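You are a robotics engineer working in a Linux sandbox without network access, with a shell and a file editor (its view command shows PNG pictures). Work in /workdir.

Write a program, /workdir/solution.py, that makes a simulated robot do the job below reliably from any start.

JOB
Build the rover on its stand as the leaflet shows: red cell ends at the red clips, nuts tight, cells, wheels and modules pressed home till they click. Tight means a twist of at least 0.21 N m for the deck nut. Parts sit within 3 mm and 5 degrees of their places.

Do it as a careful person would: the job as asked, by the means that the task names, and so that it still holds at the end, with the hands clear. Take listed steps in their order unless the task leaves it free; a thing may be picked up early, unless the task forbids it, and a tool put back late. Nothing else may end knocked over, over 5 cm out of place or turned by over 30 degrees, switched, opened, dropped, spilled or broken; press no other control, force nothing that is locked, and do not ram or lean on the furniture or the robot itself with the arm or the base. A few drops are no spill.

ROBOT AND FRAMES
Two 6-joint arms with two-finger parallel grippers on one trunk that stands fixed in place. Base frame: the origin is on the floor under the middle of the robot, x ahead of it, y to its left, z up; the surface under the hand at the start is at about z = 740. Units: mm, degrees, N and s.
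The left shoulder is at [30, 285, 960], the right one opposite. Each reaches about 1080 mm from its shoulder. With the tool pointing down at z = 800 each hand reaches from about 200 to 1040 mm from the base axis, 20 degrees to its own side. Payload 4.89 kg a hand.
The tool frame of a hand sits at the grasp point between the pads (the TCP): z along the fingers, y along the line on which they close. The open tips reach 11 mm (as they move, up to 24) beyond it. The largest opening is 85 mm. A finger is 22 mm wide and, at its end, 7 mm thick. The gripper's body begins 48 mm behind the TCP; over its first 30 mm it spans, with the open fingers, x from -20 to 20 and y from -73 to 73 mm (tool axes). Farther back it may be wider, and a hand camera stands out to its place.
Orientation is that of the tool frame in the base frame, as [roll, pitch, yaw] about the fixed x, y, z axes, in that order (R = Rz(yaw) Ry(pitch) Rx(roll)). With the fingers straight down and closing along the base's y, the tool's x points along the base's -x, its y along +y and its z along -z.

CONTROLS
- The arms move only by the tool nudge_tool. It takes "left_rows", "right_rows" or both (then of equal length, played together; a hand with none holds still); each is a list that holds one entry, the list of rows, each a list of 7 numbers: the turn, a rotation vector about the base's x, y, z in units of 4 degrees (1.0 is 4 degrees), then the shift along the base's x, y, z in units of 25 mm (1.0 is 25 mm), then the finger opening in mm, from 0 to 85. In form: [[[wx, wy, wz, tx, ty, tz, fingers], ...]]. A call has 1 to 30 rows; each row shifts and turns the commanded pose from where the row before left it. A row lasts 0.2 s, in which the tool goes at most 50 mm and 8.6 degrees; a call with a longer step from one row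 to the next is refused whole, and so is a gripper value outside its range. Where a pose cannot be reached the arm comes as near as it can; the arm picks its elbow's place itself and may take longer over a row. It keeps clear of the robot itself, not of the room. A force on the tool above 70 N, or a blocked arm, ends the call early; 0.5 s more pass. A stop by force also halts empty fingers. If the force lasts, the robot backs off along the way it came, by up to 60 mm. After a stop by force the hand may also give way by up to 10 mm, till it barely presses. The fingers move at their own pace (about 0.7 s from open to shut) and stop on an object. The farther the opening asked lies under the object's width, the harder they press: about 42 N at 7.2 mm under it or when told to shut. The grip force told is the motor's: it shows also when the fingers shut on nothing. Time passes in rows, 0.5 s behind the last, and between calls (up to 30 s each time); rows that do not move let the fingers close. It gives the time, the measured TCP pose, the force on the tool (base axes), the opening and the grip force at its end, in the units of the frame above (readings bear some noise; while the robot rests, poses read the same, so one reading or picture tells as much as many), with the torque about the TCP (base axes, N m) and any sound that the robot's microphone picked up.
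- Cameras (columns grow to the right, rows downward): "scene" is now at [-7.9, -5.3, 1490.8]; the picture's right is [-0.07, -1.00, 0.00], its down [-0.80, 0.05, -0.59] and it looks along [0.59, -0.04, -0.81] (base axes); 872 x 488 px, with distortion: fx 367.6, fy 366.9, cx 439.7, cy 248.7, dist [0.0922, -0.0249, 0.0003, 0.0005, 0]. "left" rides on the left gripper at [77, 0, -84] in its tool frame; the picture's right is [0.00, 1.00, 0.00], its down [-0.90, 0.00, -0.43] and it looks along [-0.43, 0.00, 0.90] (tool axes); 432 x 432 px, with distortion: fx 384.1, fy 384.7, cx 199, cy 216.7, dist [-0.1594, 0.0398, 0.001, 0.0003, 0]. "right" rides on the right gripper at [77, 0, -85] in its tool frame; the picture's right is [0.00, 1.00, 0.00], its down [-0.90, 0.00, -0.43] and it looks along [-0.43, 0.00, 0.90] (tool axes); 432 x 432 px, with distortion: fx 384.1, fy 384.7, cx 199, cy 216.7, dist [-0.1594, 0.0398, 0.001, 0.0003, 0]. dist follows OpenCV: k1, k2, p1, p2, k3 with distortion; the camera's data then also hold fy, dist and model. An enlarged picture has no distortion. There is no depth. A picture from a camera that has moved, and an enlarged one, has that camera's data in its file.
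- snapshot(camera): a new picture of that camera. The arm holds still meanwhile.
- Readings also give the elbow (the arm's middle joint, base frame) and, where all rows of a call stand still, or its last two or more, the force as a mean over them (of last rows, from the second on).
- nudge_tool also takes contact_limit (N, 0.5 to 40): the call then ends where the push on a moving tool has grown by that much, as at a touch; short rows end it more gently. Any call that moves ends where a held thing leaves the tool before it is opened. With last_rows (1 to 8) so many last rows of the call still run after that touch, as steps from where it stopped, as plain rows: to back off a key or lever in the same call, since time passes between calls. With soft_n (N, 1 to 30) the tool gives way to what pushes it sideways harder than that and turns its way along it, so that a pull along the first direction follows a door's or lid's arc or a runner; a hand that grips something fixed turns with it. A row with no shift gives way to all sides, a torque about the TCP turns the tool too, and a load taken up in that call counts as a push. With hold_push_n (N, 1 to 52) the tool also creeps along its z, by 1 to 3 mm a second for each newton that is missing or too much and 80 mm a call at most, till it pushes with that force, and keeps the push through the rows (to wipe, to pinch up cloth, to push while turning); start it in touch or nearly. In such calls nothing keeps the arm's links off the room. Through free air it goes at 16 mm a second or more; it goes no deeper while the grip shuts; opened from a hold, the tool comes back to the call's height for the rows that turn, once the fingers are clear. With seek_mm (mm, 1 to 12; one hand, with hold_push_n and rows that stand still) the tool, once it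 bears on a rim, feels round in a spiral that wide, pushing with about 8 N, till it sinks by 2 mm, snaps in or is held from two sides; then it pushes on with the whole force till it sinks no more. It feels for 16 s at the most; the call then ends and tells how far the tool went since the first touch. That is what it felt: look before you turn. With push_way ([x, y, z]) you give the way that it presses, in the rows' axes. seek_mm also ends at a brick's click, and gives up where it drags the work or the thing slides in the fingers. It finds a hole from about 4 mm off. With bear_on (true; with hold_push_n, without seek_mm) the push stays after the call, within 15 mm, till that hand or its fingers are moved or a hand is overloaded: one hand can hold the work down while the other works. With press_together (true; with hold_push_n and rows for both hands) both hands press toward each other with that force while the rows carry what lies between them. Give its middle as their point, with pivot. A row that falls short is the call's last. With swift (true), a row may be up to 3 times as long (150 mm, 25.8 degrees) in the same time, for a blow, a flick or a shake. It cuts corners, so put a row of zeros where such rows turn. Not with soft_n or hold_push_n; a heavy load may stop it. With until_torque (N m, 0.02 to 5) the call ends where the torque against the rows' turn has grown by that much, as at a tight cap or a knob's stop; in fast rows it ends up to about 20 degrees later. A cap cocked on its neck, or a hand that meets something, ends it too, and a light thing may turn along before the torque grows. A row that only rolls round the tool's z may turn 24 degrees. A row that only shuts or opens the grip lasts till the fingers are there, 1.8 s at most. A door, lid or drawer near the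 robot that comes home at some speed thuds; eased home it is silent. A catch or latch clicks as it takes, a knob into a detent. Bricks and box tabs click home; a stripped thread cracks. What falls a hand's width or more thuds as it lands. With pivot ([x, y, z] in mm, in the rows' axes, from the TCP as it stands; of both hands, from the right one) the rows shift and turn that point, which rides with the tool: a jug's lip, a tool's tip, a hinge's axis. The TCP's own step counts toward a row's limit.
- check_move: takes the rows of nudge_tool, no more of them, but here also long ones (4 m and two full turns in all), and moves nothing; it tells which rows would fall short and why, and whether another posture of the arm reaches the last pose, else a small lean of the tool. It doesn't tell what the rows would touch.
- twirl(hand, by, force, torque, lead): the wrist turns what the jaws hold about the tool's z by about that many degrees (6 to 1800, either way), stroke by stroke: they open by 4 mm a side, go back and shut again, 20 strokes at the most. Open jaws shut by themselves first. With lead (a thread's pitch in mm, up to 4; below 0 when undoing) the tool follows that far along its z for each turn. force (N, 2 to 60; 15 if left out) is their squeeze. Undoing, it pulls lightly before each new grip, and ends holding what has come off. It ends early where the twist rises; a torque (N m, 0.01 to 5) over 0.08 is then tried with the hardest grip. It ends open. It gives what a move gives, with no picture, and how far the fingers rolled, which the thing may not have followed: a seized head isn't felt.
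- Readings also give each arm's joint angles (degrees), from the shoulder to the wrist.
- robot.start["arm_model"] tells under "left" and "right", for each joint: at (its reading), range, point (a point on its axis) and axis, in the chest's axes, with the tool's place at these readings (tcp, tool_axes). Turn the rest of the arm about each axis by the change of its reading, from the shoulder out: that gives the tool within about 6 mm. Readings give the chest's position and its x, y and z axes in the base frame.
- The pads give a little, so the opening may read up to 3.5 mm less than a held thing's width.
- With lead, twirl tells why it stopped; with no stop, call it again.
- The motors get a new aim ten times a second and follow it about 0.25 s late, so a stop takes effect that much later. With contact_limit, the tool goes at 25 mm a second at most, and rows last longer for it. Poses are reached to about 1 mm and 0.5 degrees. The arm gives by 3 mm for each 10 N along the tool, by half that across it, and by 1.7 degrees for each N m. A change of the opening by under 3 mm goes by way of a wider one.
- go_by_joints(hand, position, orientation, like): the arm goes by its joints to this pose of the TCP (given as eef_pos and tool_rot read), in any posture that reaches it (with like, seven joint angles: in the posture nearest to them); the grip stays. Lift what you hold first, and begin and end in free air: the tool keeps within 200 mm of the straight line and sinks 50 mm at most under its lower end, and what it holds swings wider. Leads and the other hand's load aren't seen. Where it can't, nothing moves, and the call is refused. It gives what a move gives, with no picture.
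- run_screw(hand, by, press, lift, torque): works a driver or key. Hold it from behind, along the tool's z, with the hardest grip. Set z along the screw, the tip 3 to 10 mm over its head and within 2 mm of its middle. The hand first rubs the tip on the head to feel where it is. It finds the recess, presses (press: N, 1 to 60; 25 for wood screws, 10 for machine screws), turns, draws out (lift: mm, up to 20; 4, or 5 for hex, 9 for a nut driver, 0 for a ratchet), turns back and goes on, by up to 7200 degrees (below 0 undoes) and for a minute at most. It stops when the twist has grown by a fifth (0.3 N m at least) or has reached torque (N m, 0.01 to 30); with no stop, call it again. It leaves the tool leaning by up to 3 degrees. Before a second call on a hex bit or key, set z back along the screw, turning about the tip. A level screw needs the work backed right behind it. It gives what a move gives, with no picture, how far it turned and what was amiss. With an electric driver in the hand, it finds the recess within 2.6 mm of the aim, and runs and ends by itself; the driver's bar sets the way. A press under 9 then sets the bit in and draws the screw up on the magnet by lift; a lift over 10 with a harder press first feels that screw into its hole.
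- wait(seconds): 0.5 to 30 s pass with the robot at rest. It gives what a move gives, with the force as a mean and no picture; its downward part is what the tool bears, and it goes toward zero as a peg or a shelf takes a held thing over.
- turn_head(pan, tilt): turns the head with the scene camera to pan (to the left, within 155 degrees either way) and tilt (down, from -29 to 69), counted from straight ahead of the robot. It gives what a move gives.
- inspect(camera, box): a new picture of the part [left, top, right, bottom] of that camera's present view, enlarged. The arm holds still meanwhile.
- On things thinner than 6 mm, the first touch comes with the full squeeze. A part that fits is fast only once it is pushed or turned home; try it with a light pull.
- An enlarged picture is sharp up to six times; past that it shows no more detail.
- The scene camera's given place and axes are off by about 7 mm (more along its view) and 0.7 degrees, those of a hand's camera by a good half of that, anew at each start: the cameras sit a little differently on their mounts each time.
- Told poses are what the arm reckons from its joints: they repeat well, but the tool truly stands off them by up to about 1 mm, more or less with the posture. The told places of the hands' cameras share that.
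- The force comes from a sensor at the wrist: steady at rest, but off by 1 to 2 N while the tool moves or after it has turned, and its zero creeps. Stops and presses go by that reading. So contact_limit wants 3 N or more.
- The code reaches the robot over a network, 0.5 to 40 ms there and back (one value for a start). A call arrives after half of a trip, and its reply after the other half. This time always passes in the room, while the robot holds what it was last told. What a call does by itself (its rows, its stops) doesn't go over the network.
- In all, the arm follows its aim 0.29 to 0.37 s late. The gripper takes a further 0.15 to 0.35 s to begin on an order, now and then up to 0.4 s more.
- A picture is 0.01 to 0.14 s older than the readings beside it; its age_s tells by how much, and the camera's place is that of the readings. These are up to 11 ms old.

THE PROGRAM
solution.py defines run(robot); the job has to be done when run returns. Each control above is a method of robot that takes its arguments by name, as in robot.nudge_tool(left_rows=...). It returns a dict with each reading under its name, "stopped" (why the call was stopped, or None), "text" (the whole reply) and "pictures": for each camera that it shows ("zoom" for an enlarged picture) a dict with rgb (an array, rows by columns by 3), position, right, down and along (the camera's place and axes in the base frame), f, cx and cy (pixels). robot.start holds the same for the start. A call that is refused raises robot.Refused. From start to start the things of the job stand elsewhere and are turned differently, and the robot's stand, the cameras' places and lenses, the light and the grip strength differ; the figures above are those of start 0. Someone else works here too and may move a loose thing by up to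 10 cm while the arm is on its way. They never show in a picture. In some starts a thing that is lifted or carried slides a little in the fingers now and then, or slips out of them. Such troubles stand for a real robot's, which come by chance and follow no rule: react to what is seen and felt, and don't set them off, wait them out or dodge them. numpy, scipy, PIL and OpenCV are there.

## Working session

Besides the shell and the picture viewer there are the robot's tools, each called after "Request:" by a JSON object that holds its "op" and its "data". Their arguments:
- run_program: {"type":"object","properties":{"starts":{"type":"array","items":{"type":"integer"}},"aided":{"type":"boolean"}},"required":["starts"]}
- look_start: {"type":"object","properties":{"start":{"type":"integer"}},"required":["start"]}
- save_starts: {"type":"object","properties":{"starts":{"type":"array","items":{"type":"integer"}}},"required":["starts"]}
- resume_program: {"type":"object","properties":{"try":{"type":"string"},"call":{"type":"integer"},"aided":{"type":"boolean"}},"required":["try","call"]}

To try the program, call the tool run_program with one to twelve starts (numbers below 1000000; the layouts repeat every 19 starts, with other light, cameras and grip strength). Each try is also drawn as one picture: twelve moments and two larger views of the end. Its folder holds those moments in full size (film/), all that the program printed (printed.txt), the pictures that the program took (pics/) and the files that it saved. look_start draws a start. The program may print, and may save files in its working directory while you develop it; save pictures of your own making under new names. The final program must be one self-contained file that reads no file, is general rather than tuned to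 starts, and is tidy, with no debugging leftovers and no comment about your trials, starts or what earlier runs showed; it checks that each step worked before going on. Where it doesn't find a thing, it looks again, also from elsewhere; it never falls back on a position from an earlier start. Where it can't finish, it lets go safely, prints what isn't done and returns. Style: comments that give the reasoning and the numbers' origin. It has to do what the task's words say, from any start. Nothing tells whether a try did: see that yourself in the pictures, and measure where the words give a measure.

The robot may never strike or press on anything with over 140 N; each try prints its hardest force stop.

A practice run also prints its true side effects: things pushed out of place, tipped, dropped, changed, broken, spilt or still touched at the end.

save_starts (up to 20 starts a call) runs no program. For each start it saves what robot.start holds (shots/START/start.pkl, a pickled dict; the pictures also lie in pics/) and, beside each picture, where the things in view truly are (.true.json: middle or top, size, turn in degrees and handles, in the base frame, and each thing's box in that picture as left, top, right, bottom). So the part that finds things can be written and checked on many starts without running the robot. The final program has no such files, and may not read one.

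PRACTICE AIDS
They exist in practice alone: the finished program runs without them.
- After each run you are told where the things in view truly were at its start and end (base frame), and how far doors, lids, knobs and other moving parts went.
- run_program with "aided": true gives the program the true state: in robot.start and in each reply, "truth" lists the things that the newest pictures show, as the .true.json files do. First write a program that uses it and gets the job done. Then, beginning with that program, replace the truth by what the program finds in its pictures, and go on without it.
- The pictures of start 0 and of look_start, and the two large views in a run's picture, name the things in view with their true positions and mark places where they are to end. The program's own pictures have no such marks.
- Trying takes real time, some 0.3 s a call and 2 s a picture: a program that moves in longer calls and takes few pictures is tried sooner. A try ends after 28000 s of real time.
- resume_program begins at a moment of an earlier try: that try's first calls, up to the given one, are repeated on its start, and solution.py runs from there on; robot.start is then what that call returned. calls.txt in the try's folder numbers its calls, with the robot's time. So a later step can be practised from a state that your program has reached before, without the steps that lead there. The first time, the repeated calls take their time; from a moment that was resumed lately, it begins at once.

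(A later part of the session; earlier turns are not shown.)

Request:
{"op": "run_program", "data": {"starts": [1,5,6,26,8,12,35,36], "aided": true}}

```text
start 1: the program ran to its end; ended at 1258 s after 630 calls; force stops 0; side effects: none; picture: runs/025_start1/film.png
truly, at the start (base frame, mm): gear motor middle [550.0, 113.0, 760.0], turned 89.0 degrees; gear motor middle [550.0, -212.0, 760.0], turned 91.0 degrees; gear motor middle [605.0, 113.0, 760.0], turned 89.0 degrees; gear motor middle [605.0, -212.0, 760.0], turned 91.0 degrees; deck spacer middle [470.0, -103.0, 750.0], turned -52.0 degrees; deck spacer middle [781.0, 221.0, 760.0], turned 11.0 degrees; top deck middle [785.0, -320.0, 765.0], turned 0.0 degrees; rover wheel middle [615.0, 184.0, 758.0], turned 1.0 degrees; rover wheel middle [570.0, -325.0, 758.0], turned -90.0 degrees; rover wheel middle [570.0, 315.0, 758.0], turned -90.0 degrees; rover wheel middle [570.0, -415.0, 758.0], turned -90.0 degrees; battery cell middle [789.0, 130.0, 759.0], turned -90.0 degrees; deck nut middle [660.0, -205.0, 757.0], turned -76.0 degrees; battery cell middle [734.0, 130.0, 759.0], turned -90.0 degrees; deck nut middle [718.0, -256.0, 757.0], turned 134.0 degrees; controller board middle [771.0, 41.0, 760.0], turned -157.0 degrees
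truly, at the end (base frame, mm): gear motor middle [616.0, -7.0, 791.0], turned 93.0 degrees; gear motor middle [616.0, -92.0, 791.0], turned 87.0 degrees; gear motor middle [749.0, -7.0, 791.0], turned 94.0 degrees; gear motor middle [748.0, -92.0, 791.0], turned 86.0 degrees; deck spacer middle [749.0, -49.0, 791.0], turned 15.0 degrees; top deck middle [683.0, -49.0, 808.0], turned -89.0 degrees; rover wheel middle [748.0, 16.0, 791.0], turned -180.0 degrees; rover wheel middle [617.0, -114.0, 791.0], turned 1.0 degrees; rover wheel middle [617.0, 15.0, 791.0], turned 180.0 degrees; rover wheel middle [748.0, -114.0, 791.0], turned 0.0 degrees; battery cell middle [660.0, -49.0, 790.0], turned -90.0 degrees; deck nut middle [748.0, -49.0, 821.0], turned -72.0 degrees; battery cell middle [704.0, -49.0, 790.0], turned -90.0 degrees; deck nut middle [616.0, -49.0, 821.0], turned 134.0 degrees; controller board middle [683.0, -49.0, 818.0], turned -89.0 degrees; sonar sensor middle [589.0, -50.0, 824.0], turned -90.0 degrees
                                                                                                                                                                                                                                                                                                                                                                                                                                                                                                                                                                                                                                                                                                                                                                                                                                                                                                                                                                                                                                                                                                                                                                                                                                                                                                                                                                                                            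                                                                                                                                                                                                                                                                                                                                                                                                                                                                                                                                                                                                                                                                                                                                                                                                                                                                                                                                             
wheel fitted at 1002 s
wheel fitted at 1044 s
controller fitted at 1079 s
beacon: STAGED DROP at [-132. -215.   73.] 
beacon fitted at 1151 s
sonar: STAGED DROP at [-228.  324.   91.] tipped
sonar fitted at 1251 s
The rover is built.

start 5: the program ran to its end; ended at 1607 s after 803 calls; force stops 0; side effects: none; picture: runs/025_start5/film.png
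truly, at the start (base frame, mm): gear motor middle [350.0, 63.0, 760.0], turned 90.0 degrees; gear motor middle [350.0, -262.0, 760.0], turned 90.0 degrees; gear motor middle [405.0, 63.0, 760.0], turned 90.0 degrees; gear motor middle [405.0, -262.0, 760.0], turned 90.0 degrees; deck spacer middle [254.0, -146.0, 750.0], turned -159.0 degrees; deck spacer middle [389.0, -191.0, 760.0], turned -119.0 degrees; top deck middle [585.0, -370.0, 765.0], turned 0.0 degrees; rover wheel middle [370.0, 175.0, 758.0], turned -90.0 degrees; rover wheel middle [345.0, -353.0, 758.0], turned -101.0 degrees; rover wheel middle [370.0, 265.0, 758.0], turned -90.0 degrees; rover wheel middle [370.0, -465.0, 758.0], turned -90.0 degrees; battery cell middle [607.0, 135.0, 759.0], turned -134.0 degrees; deck nut middle [479.0, -218.0, 757.0], turned -113.0 degrees; battery cell middle [520.0, -11.0, 759.0], turned -44.0 degrees; deck nut middle [428.0, -324.0, 757.0], turned -94.0 degrees; controller board middle [478.0, 111.0, 760.0], turned -113.0 degrees
truly, at the end (base frame, mm): gear motor middle [419.0, -59.0, 791.0], turned 93.0 degrees; gear motor middle [552.0, -141.0, 791.0], turned 88.0 degrees; gear motor middle [550.0, -56.0, 791.0], turned 1.0 degrees; gear motor middle [420.0, -143.0, 791.0], turned 1.0 degrees; top deck middle [486.0, -100.0, 808.0], turned -89.0 degrees; rover wheel middle [550.0, -34.0, 791.0], turned -179.0 degrees; rover wheel middle [552.0, -163.0, 791.0], turned 1.0 degrees; rover wheel middle [418.0, -36.0, 791.0], turned -179.0 degrees; battery cell middle [463.0, -100.0, 790.0], turned -89.0 degrees; deck nut middle [551.0, -99.0, 821.0], turned -111.0 degrees; battery cell middle [507.0, -99.0, 790.0], turned -89.0 degrees; deck nut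 middle [419.0, -101.0, 821.0], turned -94.0 degrees; controller board middle [486.0, -100.0, 818.0], turned -89.0 degrees; sonar sensor middle [392.0, -101.0, 824.0], turned -89.0 degrees; line sensor middle [380.0, -101.0, 787.0], turned -89.0 degrees; beacon middle [580.0, -98.0, 820.0], turned 44.0 degrees
                                                                                                                                                                                                                                                                                                                                                                                                                                                                                                                                                                                                                                                                                                                                                                                                                                                                                                                                                                                                                                                                                                                                                                                                                                                                                                                                                                                                                                                                                                                                                                                                                                                                                                                                                                                                                                                                                                                                                                                                                                                                                                                                                                        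                                                                                                                                                                 
wheel fitted at 1314 s
controller: STAGED DROP at [ 0. -0. 49.] 
controller fitted at 1387 s
beacon: STAGED DROP at [  30. -194.   73.] 
beacon fitted at 1503 s
sonar: STAGED DROP at [ 72. 297.  92.] tipped
sonar fitted at 1599 s
The rover is built.

start 6: the program ran to its end; ended at 1368 s after 695 calls; force stops 0; side effects: none; picture: runs/025_start6/film.png
truly, at the start (base frame, mm): gear motor middle [450.0, 263.0, 760.0], turned 90.0 degrees; gear motor middle [450.0, -63.0, 760.0], turned 90.0 degrees; gear motor middle [505.0, 263.0, 760.0], turned 90.0 degrees; gear motor middle [505.0, -63.0, 760.0], turned 90.0 degrees; deck spacer middle [443.0, 53.0, 760.0], turned 111.0 degrees; deck spacer middle [398.0, 361.0, 760.0], turned 46.0 degrees; top deck middle [685.0, -170.0, 765.0], turned 0.0 degrees; rover wheel middle [458.0, 347.0, 758.0], turned 88.0 degrees; rover wheel middle [470.0, -175.0, 758.0], turned -90.0 degrees; rover wheel middle [470.0, 465.0, 758.0], turned -90.0 degrees; rover wheel middle [470.0, -265.0, 758.0], turned -90.0 degrees; battery cell middle [689.0, 280.0, 759.0], turned -90.0 degrees; deck nut middle [585.0, -50.0, 757.0], turned -90.0 degrees; battery cell middle [614.0, 193.0, 759.0], turned 159.0 degrees; deck nut middle [568.0, -157.0, 757.0], turned 129.0 degrees; controller board middle [665.0, 380.0, 760.0], turned -90.0 degrees
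truly, at the end (base frame, mm): gear motor middle [519.0, 142.0, 791.0], turned 89.0 degrees; gear motor middle [520.0, 57.0, 791.0], turned -104.0 degrees; gear motor middle [651.0, 143.0, 791.0], turned 89.0 degrees; gear motor middle [651.0, 58.0, 791.0], turned -180.0 degrees; top deck middle [585.0, 100.0, 808.0], turned -89.0 degrees; rover wheel middle [650.0, 166.0, 791.0], turned 1.0 degrees; rover wheel middle [652.0, 36.0, 791.0], turned 0.0 degrees; rover wheel middle [519.0, 164.0, 791.0], turned -180.0 degrees; rover wheel middle [573.0, -34.0, 758.0], turned -144.0 degrees; battery cell middle [563.0, 100.0, 790.0], turned -90.0 degrees; deck nut middle [651.0, 101.0, 821.0], turned -90.0 degrees; battery cell middle [607.0, 100.0, 791.0], turned -90.0 degrees; deck nut middle [519.0, 100.0, 821.0], turned 93.0 degrees; controller board middle [585.0, 100.0, 818.0], turned -89.0 degrees; sonar sensor middle [568.0, -75.0, 766.0], turned 73.0 degrees; line sensor middle [480.0, 99.0, 787.0], turned -89.0 degrees
                                                                                                                                                                                                                                                                                                                                                                                                                                                                                                                                                                                                                                                                                                                                                                                                                                                                                                                                                                                                                                                                                                                                                                                                                                                                                                                                                                                                          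                                                                                                                                                                                                                                                                                                                                                                                                                                                                                                                                        
sonar: STAGED DROP at [-177.  114.   85.] tipped
sonar: the sonar cannot be grasped as it lies
sonar: the left arm was stopped: stopped in row 1 (left hand): the force on the tool changed by as much as was
sonar: the right arm was stopped: stopped in row 1 (right hand): the force on the tool changed by as much as w
sonar: the right arm was stopped: stopped in row 3 (right hand): the force on the tool changed by as much as w
sonar: the left arm was stopped: stopped in row 3 (left hand): the force on the tool changed by as much as was
FAILED no sonar could be fitted
Giving up: no sonar could be fitted.  Not done: sonar

start 26: the program ran to its end; ended at 394 s after 152 calls; force stops 0; side effects: none; picture: runs/025_start26/film.png
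truly, at the start (base frame, mm): gear motor middle [500.0, 213.0, 760.0], turned 89.0 degrees; gear motor middle [500.0, -113.0, 760.0], turned 91.0 degrees; gear motor middle [555.0, 213.0, 760.0], turned 89.0 degrees; gear motor middle [555.0, -113.0, 760.0], turned 91.0 degrees; deck spacer middle [459.0, 156.0, 760.0], turned -25.0 degrees; deck spacer middle [518.0, 143.0, 760.0], turned 116.0 degrees; top deck middle [735.0, -220.0, 765.0], turned 0.0 degrees; rover wheel middle [520.0, 325.0, 758.0], turned -90.0 degrees; rover wheel middle [418.0, -199.0, 754.0], turned 12.0 degrees; rover wheel middle [520.0, 415.0, 758.0], turned -90.0 degrees; rover wheel middle [520.0, -315.0, 758.0], turned -90.0 degrees; battery cell middle [766.0, 185.0, 759.0], turned 77.0 degrees; deck nut middle [629.0, -69.0, 757.0], turned 84.0 degrees; battery cell middle [694.0, 295.0, 759.0], turned -173.0 degrees; deck nut middle [604.0, -182.0, 757.0], turned -118.0 degrees; controller board middle [700.0, 134.0, 760.0], turned 145.0 degrees
truly, at the end (base frame, mm): gear motor middle [500.0, 212.0, 760.0], turned 90.0 degrees; gear motor middle [500.0, -113.0, 760.0], turned 90.0 degrees; gear motor middle [555.0, 212.0, 760.0], turned 90.0 degrees; gear motor middle [555.0, -113.0, 760.0], turned 90.0 degrees; deck spacer middle [569.0, 49.0, 791.0], turned -21.0 degrees; deck spacer middle [701.0, 50.0, 791.0], turned 113.0 degrees; top deck middle [735.0, -220.0, 765.0], turned 0.0 degrees; rover wheel middle [520.0, 325.0, 758.0], turned -90.0 degrees; rover wheel middle [418.0, -199.0, 754.0], turned 12.0 degrees; rover wheel middle [520.0, 415.0, 758.0], turned -90.0 degrees; rover wheel middle [520.0, -315.0, 758.0], turned -90.0 degrees; battery cell middle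 [657.0, 50.0, 791.0], turned -90.0 degrees; deck nut middle [629.0, -69.0, 757.0], turned 84.0 degrees; battery cell middle [613.0, 49.0, 790.0], turned -90.0 degrees; deck nut middle [603.0, -182.0, 757.0], turned -119.0 degrees; controller board middle [700.0, 134.0, 760.0], turned 145.0 degrees
                                                                                                                                                                                                                                                                                                                                                                                                                                                                                                                                                                                                                                                                                                                                                                                                                                                                                                                                                                                                                                                                                                                                                                                                                                                                                                                                                                                                                                                                                                                                                                                                                                                                                                                                                                                                                                                                                                                                                                                                                                                                                                                                             
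motor: there is no free way for the right arm
motor: there is no free way for the right arm
motor: there is no free way for the right arm
motor: there is no free way for the right arm
motor: there is no free way for the right arm
FAILED no motor could be fitted
Giving up: no motor could be fitted.  Not done: motor, motor, motor, motor, deck, nut, nut, wheel, wheel, whee
While clearing the hands: there is no free way for the right arm

start 8: the program ran to its end; ended at 1868 s after 892 calls; force stops 0; side effects: none; picture: runs/025_start8/film.png
truly, at the start (base frame, mm): gear motor middle [450.0, 263.0, 760.0], turned 90.0 degrees; gear motor middle [450.0, -63.0, 760.0], turned 90.0 degrees; gear motor middle [505.0, 263.0, 760.0], turned 90.0 degrees; gear motor middle [505.0, -63.0, 760.0], turned 90.0 degrees; deck spacer middle [616.0, 288.0, 760.0], turned -109.0 degrees; deck spacer middle [373.0, 250.0, 750.0], turned -178.0 degrees; top deck middle [685.0, -170.0, 765.0], turned 0.0 degrees; rover wheel middle [470.0, 375.0, 758.0], turned -90.0 degrees; rover wheel middle [382.0, -141.0, 757.0], turned 104.0 degrees; rover wheel middle [470.0, 465.0, 758.0], turned -90.0 degrees; rover wheel middle [470.0, -265.0, 758.0], turned -90.0 degrees; battery cell middle [697.0, 180.0, 759.0], turned 155.0 degrees; deck nut middle [581.0, -38.0, 757.0], turned 12.0 degrees; battery cell middle [665.0, 310.0, 759.0], turned 92.0 degrees; deck nut middle [619.0, -115.0, 757.0], turned -20.0 degrees; controller board middle [488.0, 186.0, 760.0], turned 118.0 degrees
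truly, at the end (base frame, mm): gear motor middle [519.0, 184.0, 791.0], turned 89.0 degrees; gear motor middle [652.0, 99.0, 791.0], turned 91.0 degrees; gear motor middle [651.0, 184.0, 791.0], turned 89.0 degrees; gear motor middle [519.0, 98.0, 791.0], turned 91.0 degrees; deck spacer middle [651.0, 142.0, 791.0], turned -119.0 degrees; deck spacer middle [519.0, 141.0, 791.0], turned -177.0 degrees; top deck middle [585.0, 141.0, 808.0], turned -90.0 degrees; rover wheel middle [651.0, 206.0, 791.0], turned -180.0 degrees; rover wheel middle [652.0, 76.0, 791.0], turned 180.0 degrees; rover wheel middle [520.0, 206.0, 791.0], turned 179.0 degrees; rover wheel middle [519.0, 76.0, 791.0], turned 0.0 degrees; battery cell middle [607.0, 141.0, 790.0], turned -90.0 degrees; deck nut middle [651.0, 141.0, 821.0], turned -15.0 degrees; battery cell middle [563.0, 141.0, 791.0], turned -90.0 degrees; deck nut middle [519.0, 141.0, 821.0], turned 6.0 degrees; controller board middle [585.0, -58.0, 760.0], turned -90.0 degrees
                                                                                                                                                                                                                                                                                                                                                                                                                                                                                                                                                                                                                                                                                                                                                                                                                                                                                                                                                                                                                                                                                                                                                                                                                                                                                                                                                                                                            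                                                                                                                                                                                                                                                                                                                                                                                                                                                                                                                                                                                                                                                                                                                                                                                                                                              
controller: the controller is not where it was
FAILED no controller could be fitted
controller fitted at 1694 s
beacon: the beacon is not where it was
beacon: STAGED DROP at [94. -0. 53.] 
beacon: there is no way to grasp the beacon
FAILED no beacon could be fitted
Giving up: no beacon could be fitted.  Not done: beacon, sonar

start 12: the program ran to its end; ended at 1456 s after 707 calls; force stops 0; side effects: none; picture: runs/025_start12/film.png
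truly, at the start (base frame, mm): gear motor middle [450.0, 113.0, 760.0], turned 89.0 degrees; gear motor middle [450.0, -212.0, 760.0], turned 91.0 degrees; gear motor middle [505.0, 113.0, 760.0], turned 89.0 degrees; gear motor middle [505.0, -212.0, 760.0], turned 91.0 degrees; deck spacer middle [357.0, 50.0, 750.0], turned 131.0 degrees; deck spacer middle [680.0, 102.0, 760.0], turned -64.0 degrees; top deck middle [685.0, -320.0, 765.0], turned 0.0 degrees; rover wheel middle [501.0, 196.0, 758.0], turned 154.0 degrees; rover wheel middle [451.0, -290.0, 758.0], turned -1.0 degrees; rover wheel middle [470.0, 315.0, 758.0], turned -90.0 degrees; rover wheel middle [470.0, -415.0, 758.0], turned -90.0 degrees; battery cell middle [694.0, 34.0, 759.0], turned -24.0 degrees; deck nut middle [618.0, -148.0, 757.0], turned -81.0 degrees; battery cell middle [634.0, 130.0, 759.0], turned -90.0 degrees; deck nut middle [602.0, -265.0, 757.0], turned 86.0 degrees; controller board middle [709.0, 163.0, 760.0], turned 81.0 degrees
truly, at the end (base frame, mm): gear motor middle [520.0, -7.0, 791.0], turned 88.0 degrees; gear motor middle [520.0, -92.0, 791.0], turned 92.0 degrees; gear motor middle [652.0, -7.0, 791.0], turned 89.0 degrees; gear motor middle [652.0, -91.0, 791.0], turned 91.0 degrees; deck spacer middle [652.0, -49.0, 791.0], turned 126.0 degrees; top deck middle [586.0, -49.0, 808.0], turned -90.0 degrees; rover wheel middle [652.0, 16.0, 791.0], turned -180.0 degrees; rover wheel middle [652.0, -114.0, 791.0], turned 180.0 degrees; rover wheel middle [520.0, 15.0, 791.0], turned 180.0 degrees; rover wheel middle [520.0, -114.0, 791.0], turned 1.0 degrees; battery cell middle [608.0, -49.0, 790.0], turned -90.0 degrees; deck nut middle [652.0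, -49.0, 821.0], turned -67.0 degrees; battery cell middle [564.0, -49.0, 791.0], turned -90.0 degrees; deck nut middle [520.0, -49.0, 821.0], turned 86.0 degrees; controller board middle [586.0, -49.0, 818.0], turned -90.0 degrees; sonar sensor middle [445.0, 91.0, 757.0], turned 89.0 degrees
                                                                                                                                                                                                                                                                                                                                                                                                                                                                                                                                                                                                                                                                                                                                                                                                                                                                                                                                                                                                                                                                                                                                                                                                                                                                                                                                                                                                                                                                                                                                                                                                                                                                                                                                                                                                                                                                                                                                                                                                                                                                                                                                                                                         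                                                                                                     
sonar: STAGED DROP at [ -1. 299.  86.] tipped
sonar: the sonar cannot be grasped as it lies
sonar: there is no way to grasp the sonar
sonar: there is no way to grasp the sonar
sonar: there is no way to grasp the sonar
FAILED no sonar could be fitted
sonar fitted at 1447 s
The rover is built.

start 35: the program ran to its end; ended at 1075 s after 545 calls; force stops 0; side effects: rv wheel0 on the floor; rv eyes on the floor; rv nut1 is still touched; picture: runs/025_start35/film.png
truly, at the start (base frame, mm): gear motor middle [500.0, 163.0, 760.0], turned 89.0 degrees; gear motor middle [500.0, -163.0, 760.0], turned 91.0 degrees; gear motor middle [555.0, 163.0, 760.0], turned 89.0 degrees; gear motor middle [555.0, -163.0, 760.0], turned 91.0 degrees; deck spacer middle [497.0, -110.0, 760.0], turned 117.0 degrees; deck spacer middle [570.0, 95.0, 760.0], turned -11.0 degrees; top deck middle [735.0, -270.0, 765.0], turned 0.0 degrees; rover wheel middle [418.0, 236.0, 754.0], turned -60.0 degrees; rover wheel middle [475.0, -239.0, 758.0], turned 78.0 degrees; rover wheel middle [520.0, 365.0, 758.0], turned -90.0 degrees; rover wheel middle [520.0, -365.0, 758.0], turned -90.0 degrees; battery cell middle [740.0, 217.0, 759.0], turned -27.0 degrees; deck nut middle [655.0, -97.0, 757.0], turned 160.0 degrees; battery cell middle [684.0, 180.0, 759.0], turned -90.0 degrees; deck nut middle [621.0, -148.0, 757.0], turned 58.0 degrees; controller board middle [736.0, 89.0, 760.0], turned 3.0 degrees
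truly, at the end (base frame, mm): gear motor middle [542.0, -88.0, 775.0], turned -92.0 degrees; gear motor middle [538.0, -171.0, 765.0], turned 91.0 degrees; gear motor middle [674.0, -92.0, 765.0], turned 84.0 degrees; gear motor middle [670.0, -177.0, 765.0], turned -174.0 degrees; deck spacer middle [672.0, -135.0, 765.0], turned -20.0 degrees; top deck middle [607.0, -133.0, 784.0], turned -93.0 degrees; rover wheel middle [380.0, -232.0, 758.0], turned 76.0 degrees; rover wheel middle [456.0, 369.0, 758.0], turned -93.0 degrees; rover wheel middle [419.0, -360.0, 758.0], turned -93.0 degrees; battery cell middle [584.0, -131.0, 765.0], turned -92.0 degrees; deck nut middle [440.0, 126.0, 757.0], turned -173.0 degrees; battery cell middle [628.0, -133.0, 765.0], turned -93.0 degrees; deck nut middle [559.0, -330.0, 1132.0], turned 23.0 degrees; controller board middle [548.0, 280.0, 760.0], turned 87.0 degrees; line sensor middle [501.0, -127.0, 761.0], turned -93.0 degrees; beacon middle [443.0, -249.0, 763.0], turned 87.0 degrees
                                                                                                                                                                                                                                                                                                                                                                                                                                                                                                                                                                                                                                                                                                                                                                                                                                                                                                                                                                                                                                                                                                                                                                                                                                                                                                                                                                                                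                                                                                                                                                                                                                                                                                                                                                            
nut: the right arm was stopped: stopped in row 2 (right hand): the force on the tool changed by as much as was
nut: the right arm was stopped: stopped in row 2 (right hand): the force on the tool changed by as much as was
nut: the right arm was stopped: stopped in row 2 (right hand): the force on the tool changed by as much as was
nut: the right arm was stopped: stopped in row 2 (right hand): the force on the tool changed by as much as was
nut: the right arm was stopped: stopped in row 2 (right hand): the force on the tool changed by as much as was
FAILED no nut could be fitted
Giving up: the right arm was stopped: stopped in row 2 (right hand): the force on the tool changed by as much 
While clearing the hands: the right arm was stopped: stopped in row 2 (right hand): the force on the tool chan

start 36: the program ran to its end; ended at 1476 s after 706 calls; force stops 0; side effects: none; picture: runs/025_start36/film.png
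truly, at the start (base frame, mm): gear motor middle [400.0, 212.0, 760.0], turned 90.0 degrees; gear motor middle [400.0, -113.0, 760.0], turned 90.0 degrees; gear motor middle [455.0, 212.0, 760.0], turned 90.0 degrees; gear motor middle [455.0, -113.0, 760.0], turned 90.0 degrees; deck spacer middle [679.0, -46.0, 760.0], turned 154.0 degrees; deck spacer middle [316.0, 428.0, 747.0], turned -93.0 degrees; top deck middle [635.0, -220.0, 765.0], turned 0.0 degrees; rover wheel middle [420.0, 325.0, 758.0], turned -90.0 degrees; rover wheel middle [420.0, -225.0, 758.0], turned -90.0 degrees; rover wheel middle [420.0, 415.0, 758.0], turned -90.0 degrees; rover wheel middle [420.0, -315.0, 758.0], turned -90.0 degrees; battery cell middle [616.0, 139.0, 759.0], turned 30.0 degrees; deck nut middle [566.0, -35.0, 757.0], turned -49.0 degrees; battery cell middle [604.0, 263.0, 759.0], turned 127.0 degrees; deck nut middle [491.0, -172.0, 757.0], turned -26.0 degrees; controller board middle [497.0, 294.0, 760.0], turned 102.0 degrees
truly, at the end (base frame, mm): gear motor middle [469.0, 133.0, 791.0], turned 89.0 degrees; gear motor middle [469.0, 48.0, 791.0], turned 91.0 degrees; gear motor middle [601.0, 133.0, 791.0], turned 71.0 degrees; gear motor middle [602.0, 48.0, 791.0], turned 121.0 degrees; top deck middle [536.0, 90.0, 808.0], turned -90.0 degrees; rover wheel middle [601.0, 156.0, 791.0], turned -179.0 degrees; rover wheel middle [602.0, 25.0, 791.0], turned 0.0 degrees; rover wheel middle [469.0, 155.0, 791.0], turned 180.0 degrees; rover wheel middle [469.0, 26.0, 791.0], turned 0.0 degrees; battery cell middle [557.0, 91.0, 791.0], turned -89.0 degrees; deck nut middle [601.0, 91.0, 821.0], turned 22.0 degrees; battery cell middle [513.0, 90.0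, 790.0], turned -90.0 degrees; deck nut middle [469.0, 90.0, 821.0], turned -13.0 degrees; controller board middle [534.0, -105.0, 760.0], turned -90.0 degrees; sonar sensor middle [299.0, 114.0, 748.0], turned -94.0 degrees; line sensor middle [430.0, 90.0, 787.0], turned -90.0 degrees
                                                                                                                                                                                                                                                                                                                                                                                                                                                                                                                                                                                                                                                                                                                                                                                                                                                                                                                                                                                                                                                                                                                                                                                                                                                                                                                                                                                                                                                                                                                                                                                                                                                                                                                                                                                                                                                                                                                                                                                                                                                                                                                                                                                               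                                                               
controller: the rover is not where it was
controller: the rover is not where it was
controller: the rover is not where it was
FAILED no controller could be fitted
controller fitted at 1359 s
beacon: STAGED DROP at [93. -0. 53.] 
FAILED no beacon could be fitted
Giving up: no beacon could be fitted.  Not done: beacon, sonar
```

```bash
cd /workdir; cp tmp/final_019.py solution.py; for s in 1 5 6 26 8 12 35 36; do echo == $s; grep PRINT runs/025_start$s/printed.txt | sed 's/ [0-9]*s c[0-9]*\] PRINT//; s/fitted at.*/OK/; s/; the commanded.*//; s/the force on the tool changed by as much as was asked/TOUCH/' | cut -c1-110 | uniq -c -f1 | sed 's/^ *1 //' | tr '\n' '|'; echo; done
```

```text
== 1
      2 [142 spacer OK|      2 [219 cell OK|[291 line sensor: STAGED DROP at [ 191. -304.   87.] tipped|[305 line sensor: the line sensor cannot be grasped as it lies|[400 line sensor OK|[504 motor OK|[526 motor: STAGED DROP at [-67.  42.  30.] |[581 motor OK|[607 motor: STAGED DROP at [ 66. -42.  31.] |[662 motor OK|[684 motor: STAGED DROP at [-66. -41.  31.] |[733 motor OK|[756 deck: STAGED DROP at [  75. -201.   79.] |[813 deck OK|      2 [839 nut OK|[888 wheel: STAGED DROP at [  4. 150.  48.] |      4 [927 wheel OK|[1079 controller OK|[1106 beacon: STAGED DROP at [-132. -215.   73.] |[1151 beacon OK|[1179 sonar: STAGED DROP at [-228.  324.   91.] tipped|[1251 sonar OK|[1251 The rover is built.|
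== 5
[141 spacer OK|[160 spacer: STAGED DROP at [-149.  -23.   40.] |[201 spacer OK|[206 cell: the cell is not where it was|[254 cell OK|[273 cell: STAGED DROP at [ 93. 189.  43.] |[316 cell OK|[343 line sensor: STAGED DROP at [-205. -111.   57.] tipped|      3 [358 line sensor: there is no way to grasp the line sensor|[468 line sensor OK|[491 motor: STAGED DROP at [24. 77. 62.] |      2 [539 motor OK|[636 motor: STAGED DROP at [ 66. -41.  62.] |[774 motor: the motor does not go home|      2 [838 motor OK|[925 deck OK|      2 [951 nut OK|      3 [1018 wheel OK|[1117 wheel: STAGED DROP at [ -83. -176.   55.] |[1158 wheel: the left arm fell short of its aim|[1173 wheel: the wheel is not where it was|[1274 wheel: the left arm fell short of its aim|[1296 wheel: the wheel is not where it was|      3 [1306 wheel: the left arm was stopped: stopped in row 1 (left hand): the arm was blocked (arm near the robot's|[1312 FAILED no wheel could be fitted|[1314 wheel OK|[1335 controller: STAGED DROP at [ 0. -0. 49.] |[1387 controller OK|[1404 beacon: STAGED DROP at [  30. -194.   73.] |[1503 beacon OK|[1528 sonar: STAGED DROP at [ 72. 297.  92.] tipped|[1599 sonar OK|[1599 The rover is built.|
== 6
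[116 spacer OK|[128 spacer: the spacer is not where it was|[166 spacer OK|[198 cell OK|[221 cell: STAGED DROP at [-23.   1.  29.] |[262 cell OK|[284 line sensor: STAGED DROP at [  32. -111.   91.] tipped|[308 line sensor: the line sensor cannot be grasped as it lies|[412 line sensor OK|      2 [464 motor OK|[529 motor: STAGED DROP at [ 24. -77.  62.] |[582 motor OK|[602 motor: STAGED DROP at [-135. -163.   63.] |[648 motor OK|[680 deck OK|[706 nut OK|[722 nut: STAGED DROP at [ -18. -257.   69.] |[751 nut OK|      3 [788 wheel OK|[889 wheel: STAGED DROP at [ -72. -122.   64.] |[921 wheel: the wheel is not where it was|      6 [929 wheel: the left arm fell short of its aim|[947 FAILED no wheel could be fitted|[949 wheel OK|[981 controller OK|[1005 beacon: STAGED DROP at [-182. -266.   73.] |[1078 beacon OK|[1104 sonar: STAGED DROP at [-177.  114.   85.] tipped|[1126 sonar: the sonar cannot be grasped as it lies|[1174 sonar: the left arm was stopped: stopped in row 1 (left hand): TOUCH|[1210 sonar: the right arm was stopped: stopped in row 1 (right hand): TOUCH|[1251 sonar: the right arm was stopped: stopped in row 3 (right hand): TOUCH|[1307 sonar: the left arm was stopped: stopped in row 3 (left hand): TOUCH|[1356 FAILED no sonar could be fitted|[1356 Giving up: no sonar could be fitted.  Not done: sonar|
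== 26
      2 [127 spacer OK|      2 [203 cell OK|[262 line sensor: STAGED DROP at [  16. -220.   58.] tipped|[267 line sensor: the right arm fell short of its aim|      6 [270 line sensor: there is no free way for the right arm|[287 FAILED no line sensor could be fitted|[290 line sensor OK|      8 [290 motor: there is no free way for the right arm|[378 FAILED no motor could be fitted|[378 Giving up: no motor could be fitted.  Not done: motor, motor, motor, motor, deck, nut, nut, wheel, wheel,|[394 While clearing the hands: there is no free way for the right arm|
== 8
      2 [133 spacer OK|      2 [214 cell OK|[269 line sensor: STAGED DROP at [-106.   -1.   20.] |[388 line sensor OK|[417 motor: STAGED DROP at [66. 42. 62.] |[446 motor: there is no way to grasp the motor|      2 [504 motor OK|[625 motor: STAGED DROP at [ 45. -60.  62.] |[728 motor OK|[749 motor: STAGED DROP at [-65. -42.  31.] |[870 motor OK|[895 deck: STAGED DROP at [  58. -158.   79.] |[932 deck OK|[951 nut: STAGED DROP at [67. -0. 57.] |[997 nut OK|[1022 nut: STAGED DROP at [-66.   0.  57.] |[1095 nut: the nut cannot be grasped as it lies|      2 [1111 nut: the nut is not where it was|[1236 nut OK|      4 [1287 wheel OK|[1433 controller: STAGED DROP at [-0. -1. 50.] |      3 [1479 controller: the rover is not where it was|[1582 controller: the controller is not where it was|      2 [1612 controller: the rover is not where it was|[1688 controller: the controller is not where it was|[1688 FAILED no controller could be fitted|[1694 controller OK|[1709 beacon: the beacon is not where it was|[1736 beacon: STAGED DROP at [94. -0. 53.] |[1770 beacon: there is no way to grasp the beacon|[1859 FAILED no beacon could be fitted|[1859 Giving up: no beacon could be fitted.  Not done: beacon, sonar|
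== 12
[106 spacer: STAGED DROP at [80. 76. 51.] |      2 [193 spacer OK|      2 [262 cell OK|[319 line sensor: STAGED DROP at [ -19. -300.   40.] tipped|[399 line sensor OK|[451 motor: STAGED DROP at [66. 42. 30.] |[504 motor OK|[522 motor: STAGED DROP at [-66.  43.  61.] |[542 motor: the motor is not in the fingers|      2 [606 motor OK|[710 motor: STAGED DROP at [-108. -115.   61.] |[760 motor OK|[783 deck: STAGED DROP at [ 16. -45.  79.] |[827 deck OK|      2 [855 nut OK|      4 [924 wheel OK|[1069 controller: STAGED DROP at [56. 97. 72.] |[1101 controller: the controller cannot be grasped as it lies|[1210 controller OK|[1232 beacon: STAGED DROP at [ -66. -213.   72.] |[1288 beacon OK|[1314 sonar: STAGED DROP at [ -1. 299.  86.] tipped|[1330 sonar: the sonar cannot be grasped as it lies|      3 [1416 sonar: there is no way to grasp the sonar|[1442 FAILED no sonar could be fitted|[1447 sonar OK|[1447 The rover is built.|
== 35
[112 spacer OK|[139 spacer: STAGED DROP at [-84. -28.  58.] |[182 spacer OK|      2 [218 cell OK|[280 line sensor: STAGED DROP at [-45. -65.  95.] tipped|[306 line sensor: the line sensor cannot be grasped as it lies|[366 line sensor: the left arm was stopped: stopped in row 2 (left hand): the held thing left the tool|[404 line sensor OK|[454 motor: STAGED DROP at [66. 42. 30.] |[542 motor OK|[559 motor: STAGED DROP at [-94.  90.  61.] |      3 [606 motor OK|[828 deck: STAGED DROP at [ 1.  0. 57.] |[958 deck OK|[985 nut: STAGED DROP at [67.  0. 56.] |[1020 nut: the rover is not where it was|      6 [1029 nut: the right arm was stopped: stopped in row 2 (right hand): TOUCH|[1056 FAILED no nut could be fitted|[1062 Giving up: the right arm was stopped: stopped in row 2 (right hand): TOUCH|[1067 While clearing the hands: the right arm was stopped: stopped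 in row 2 (right hand): TOUCH|
== 36
[121 spacer OK|      2 [134 spacer: the spacer is not where it was|[252 spacer: STAGED DROP at [-44. 111.  58.] |[301 spacer OK|[337 cell OK|[356 cell: STAGED DROP at [-2. 47. 40.] |[383 cell: the cell is not where it was|[420 cell OK|[447 line sensor: STAGED DROP at [ -45. -146.   91.] tipped|[502 line sensor OK|      3 [554 motor OK|[699 motor: STAGED DROP at [-133. -165.   61.] |[746 motor OK|[782 deck OK|[808 nut OK|[825 nut: STAGED DROP at [ -51. -139.   68.] |[853 nut OK|      4 [895 wheel OK|[1034 controller: STAGED DROP at [ 1.  1. 51.] |      7 [1081 controller: the rover is not where it was|[1334 FAILED no controller could be fitted|[1359 controller OK|[1386 beacon: STAGED DROP at [93. -0. 53.] |[1468 FAILED no beacon could be fitted|[1468 Giving up: no beacon could be fitted.  Not done: beacon, sonar|
```

```bash
cd /workdir; ls; wc -l src/*.py solution.py; cmp solution.py tmp/final_019.py && echo same; ls runs 2>/dev/null | tail -30
```

```text
benches
dev
pics
runs
shots
solution.py
src
start0
tmp
   209 src/00_head.py
   149 src/10_models.py
   358 src/20_vision.py
   237 src/30_bench.py
   217 src/40_arm.py
   212 src/50_plan.py
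   609 src/60_build.py
  1987 solution.py
  3978 total
same
017_start74
018_start38
018_start46
018_start54
018_start93
019_start117
019_start118
019_start124
019_start127
019_start129
019_start132
019_start133
019_start135
019_start142
019_start144
019_start147
019_start150
020_start135
021_start135
022_start135
023_start135
024_start135
025_start1
025_start12
025_start26
025_start35
025_start36
025_start5
025_start6
025_start8
```

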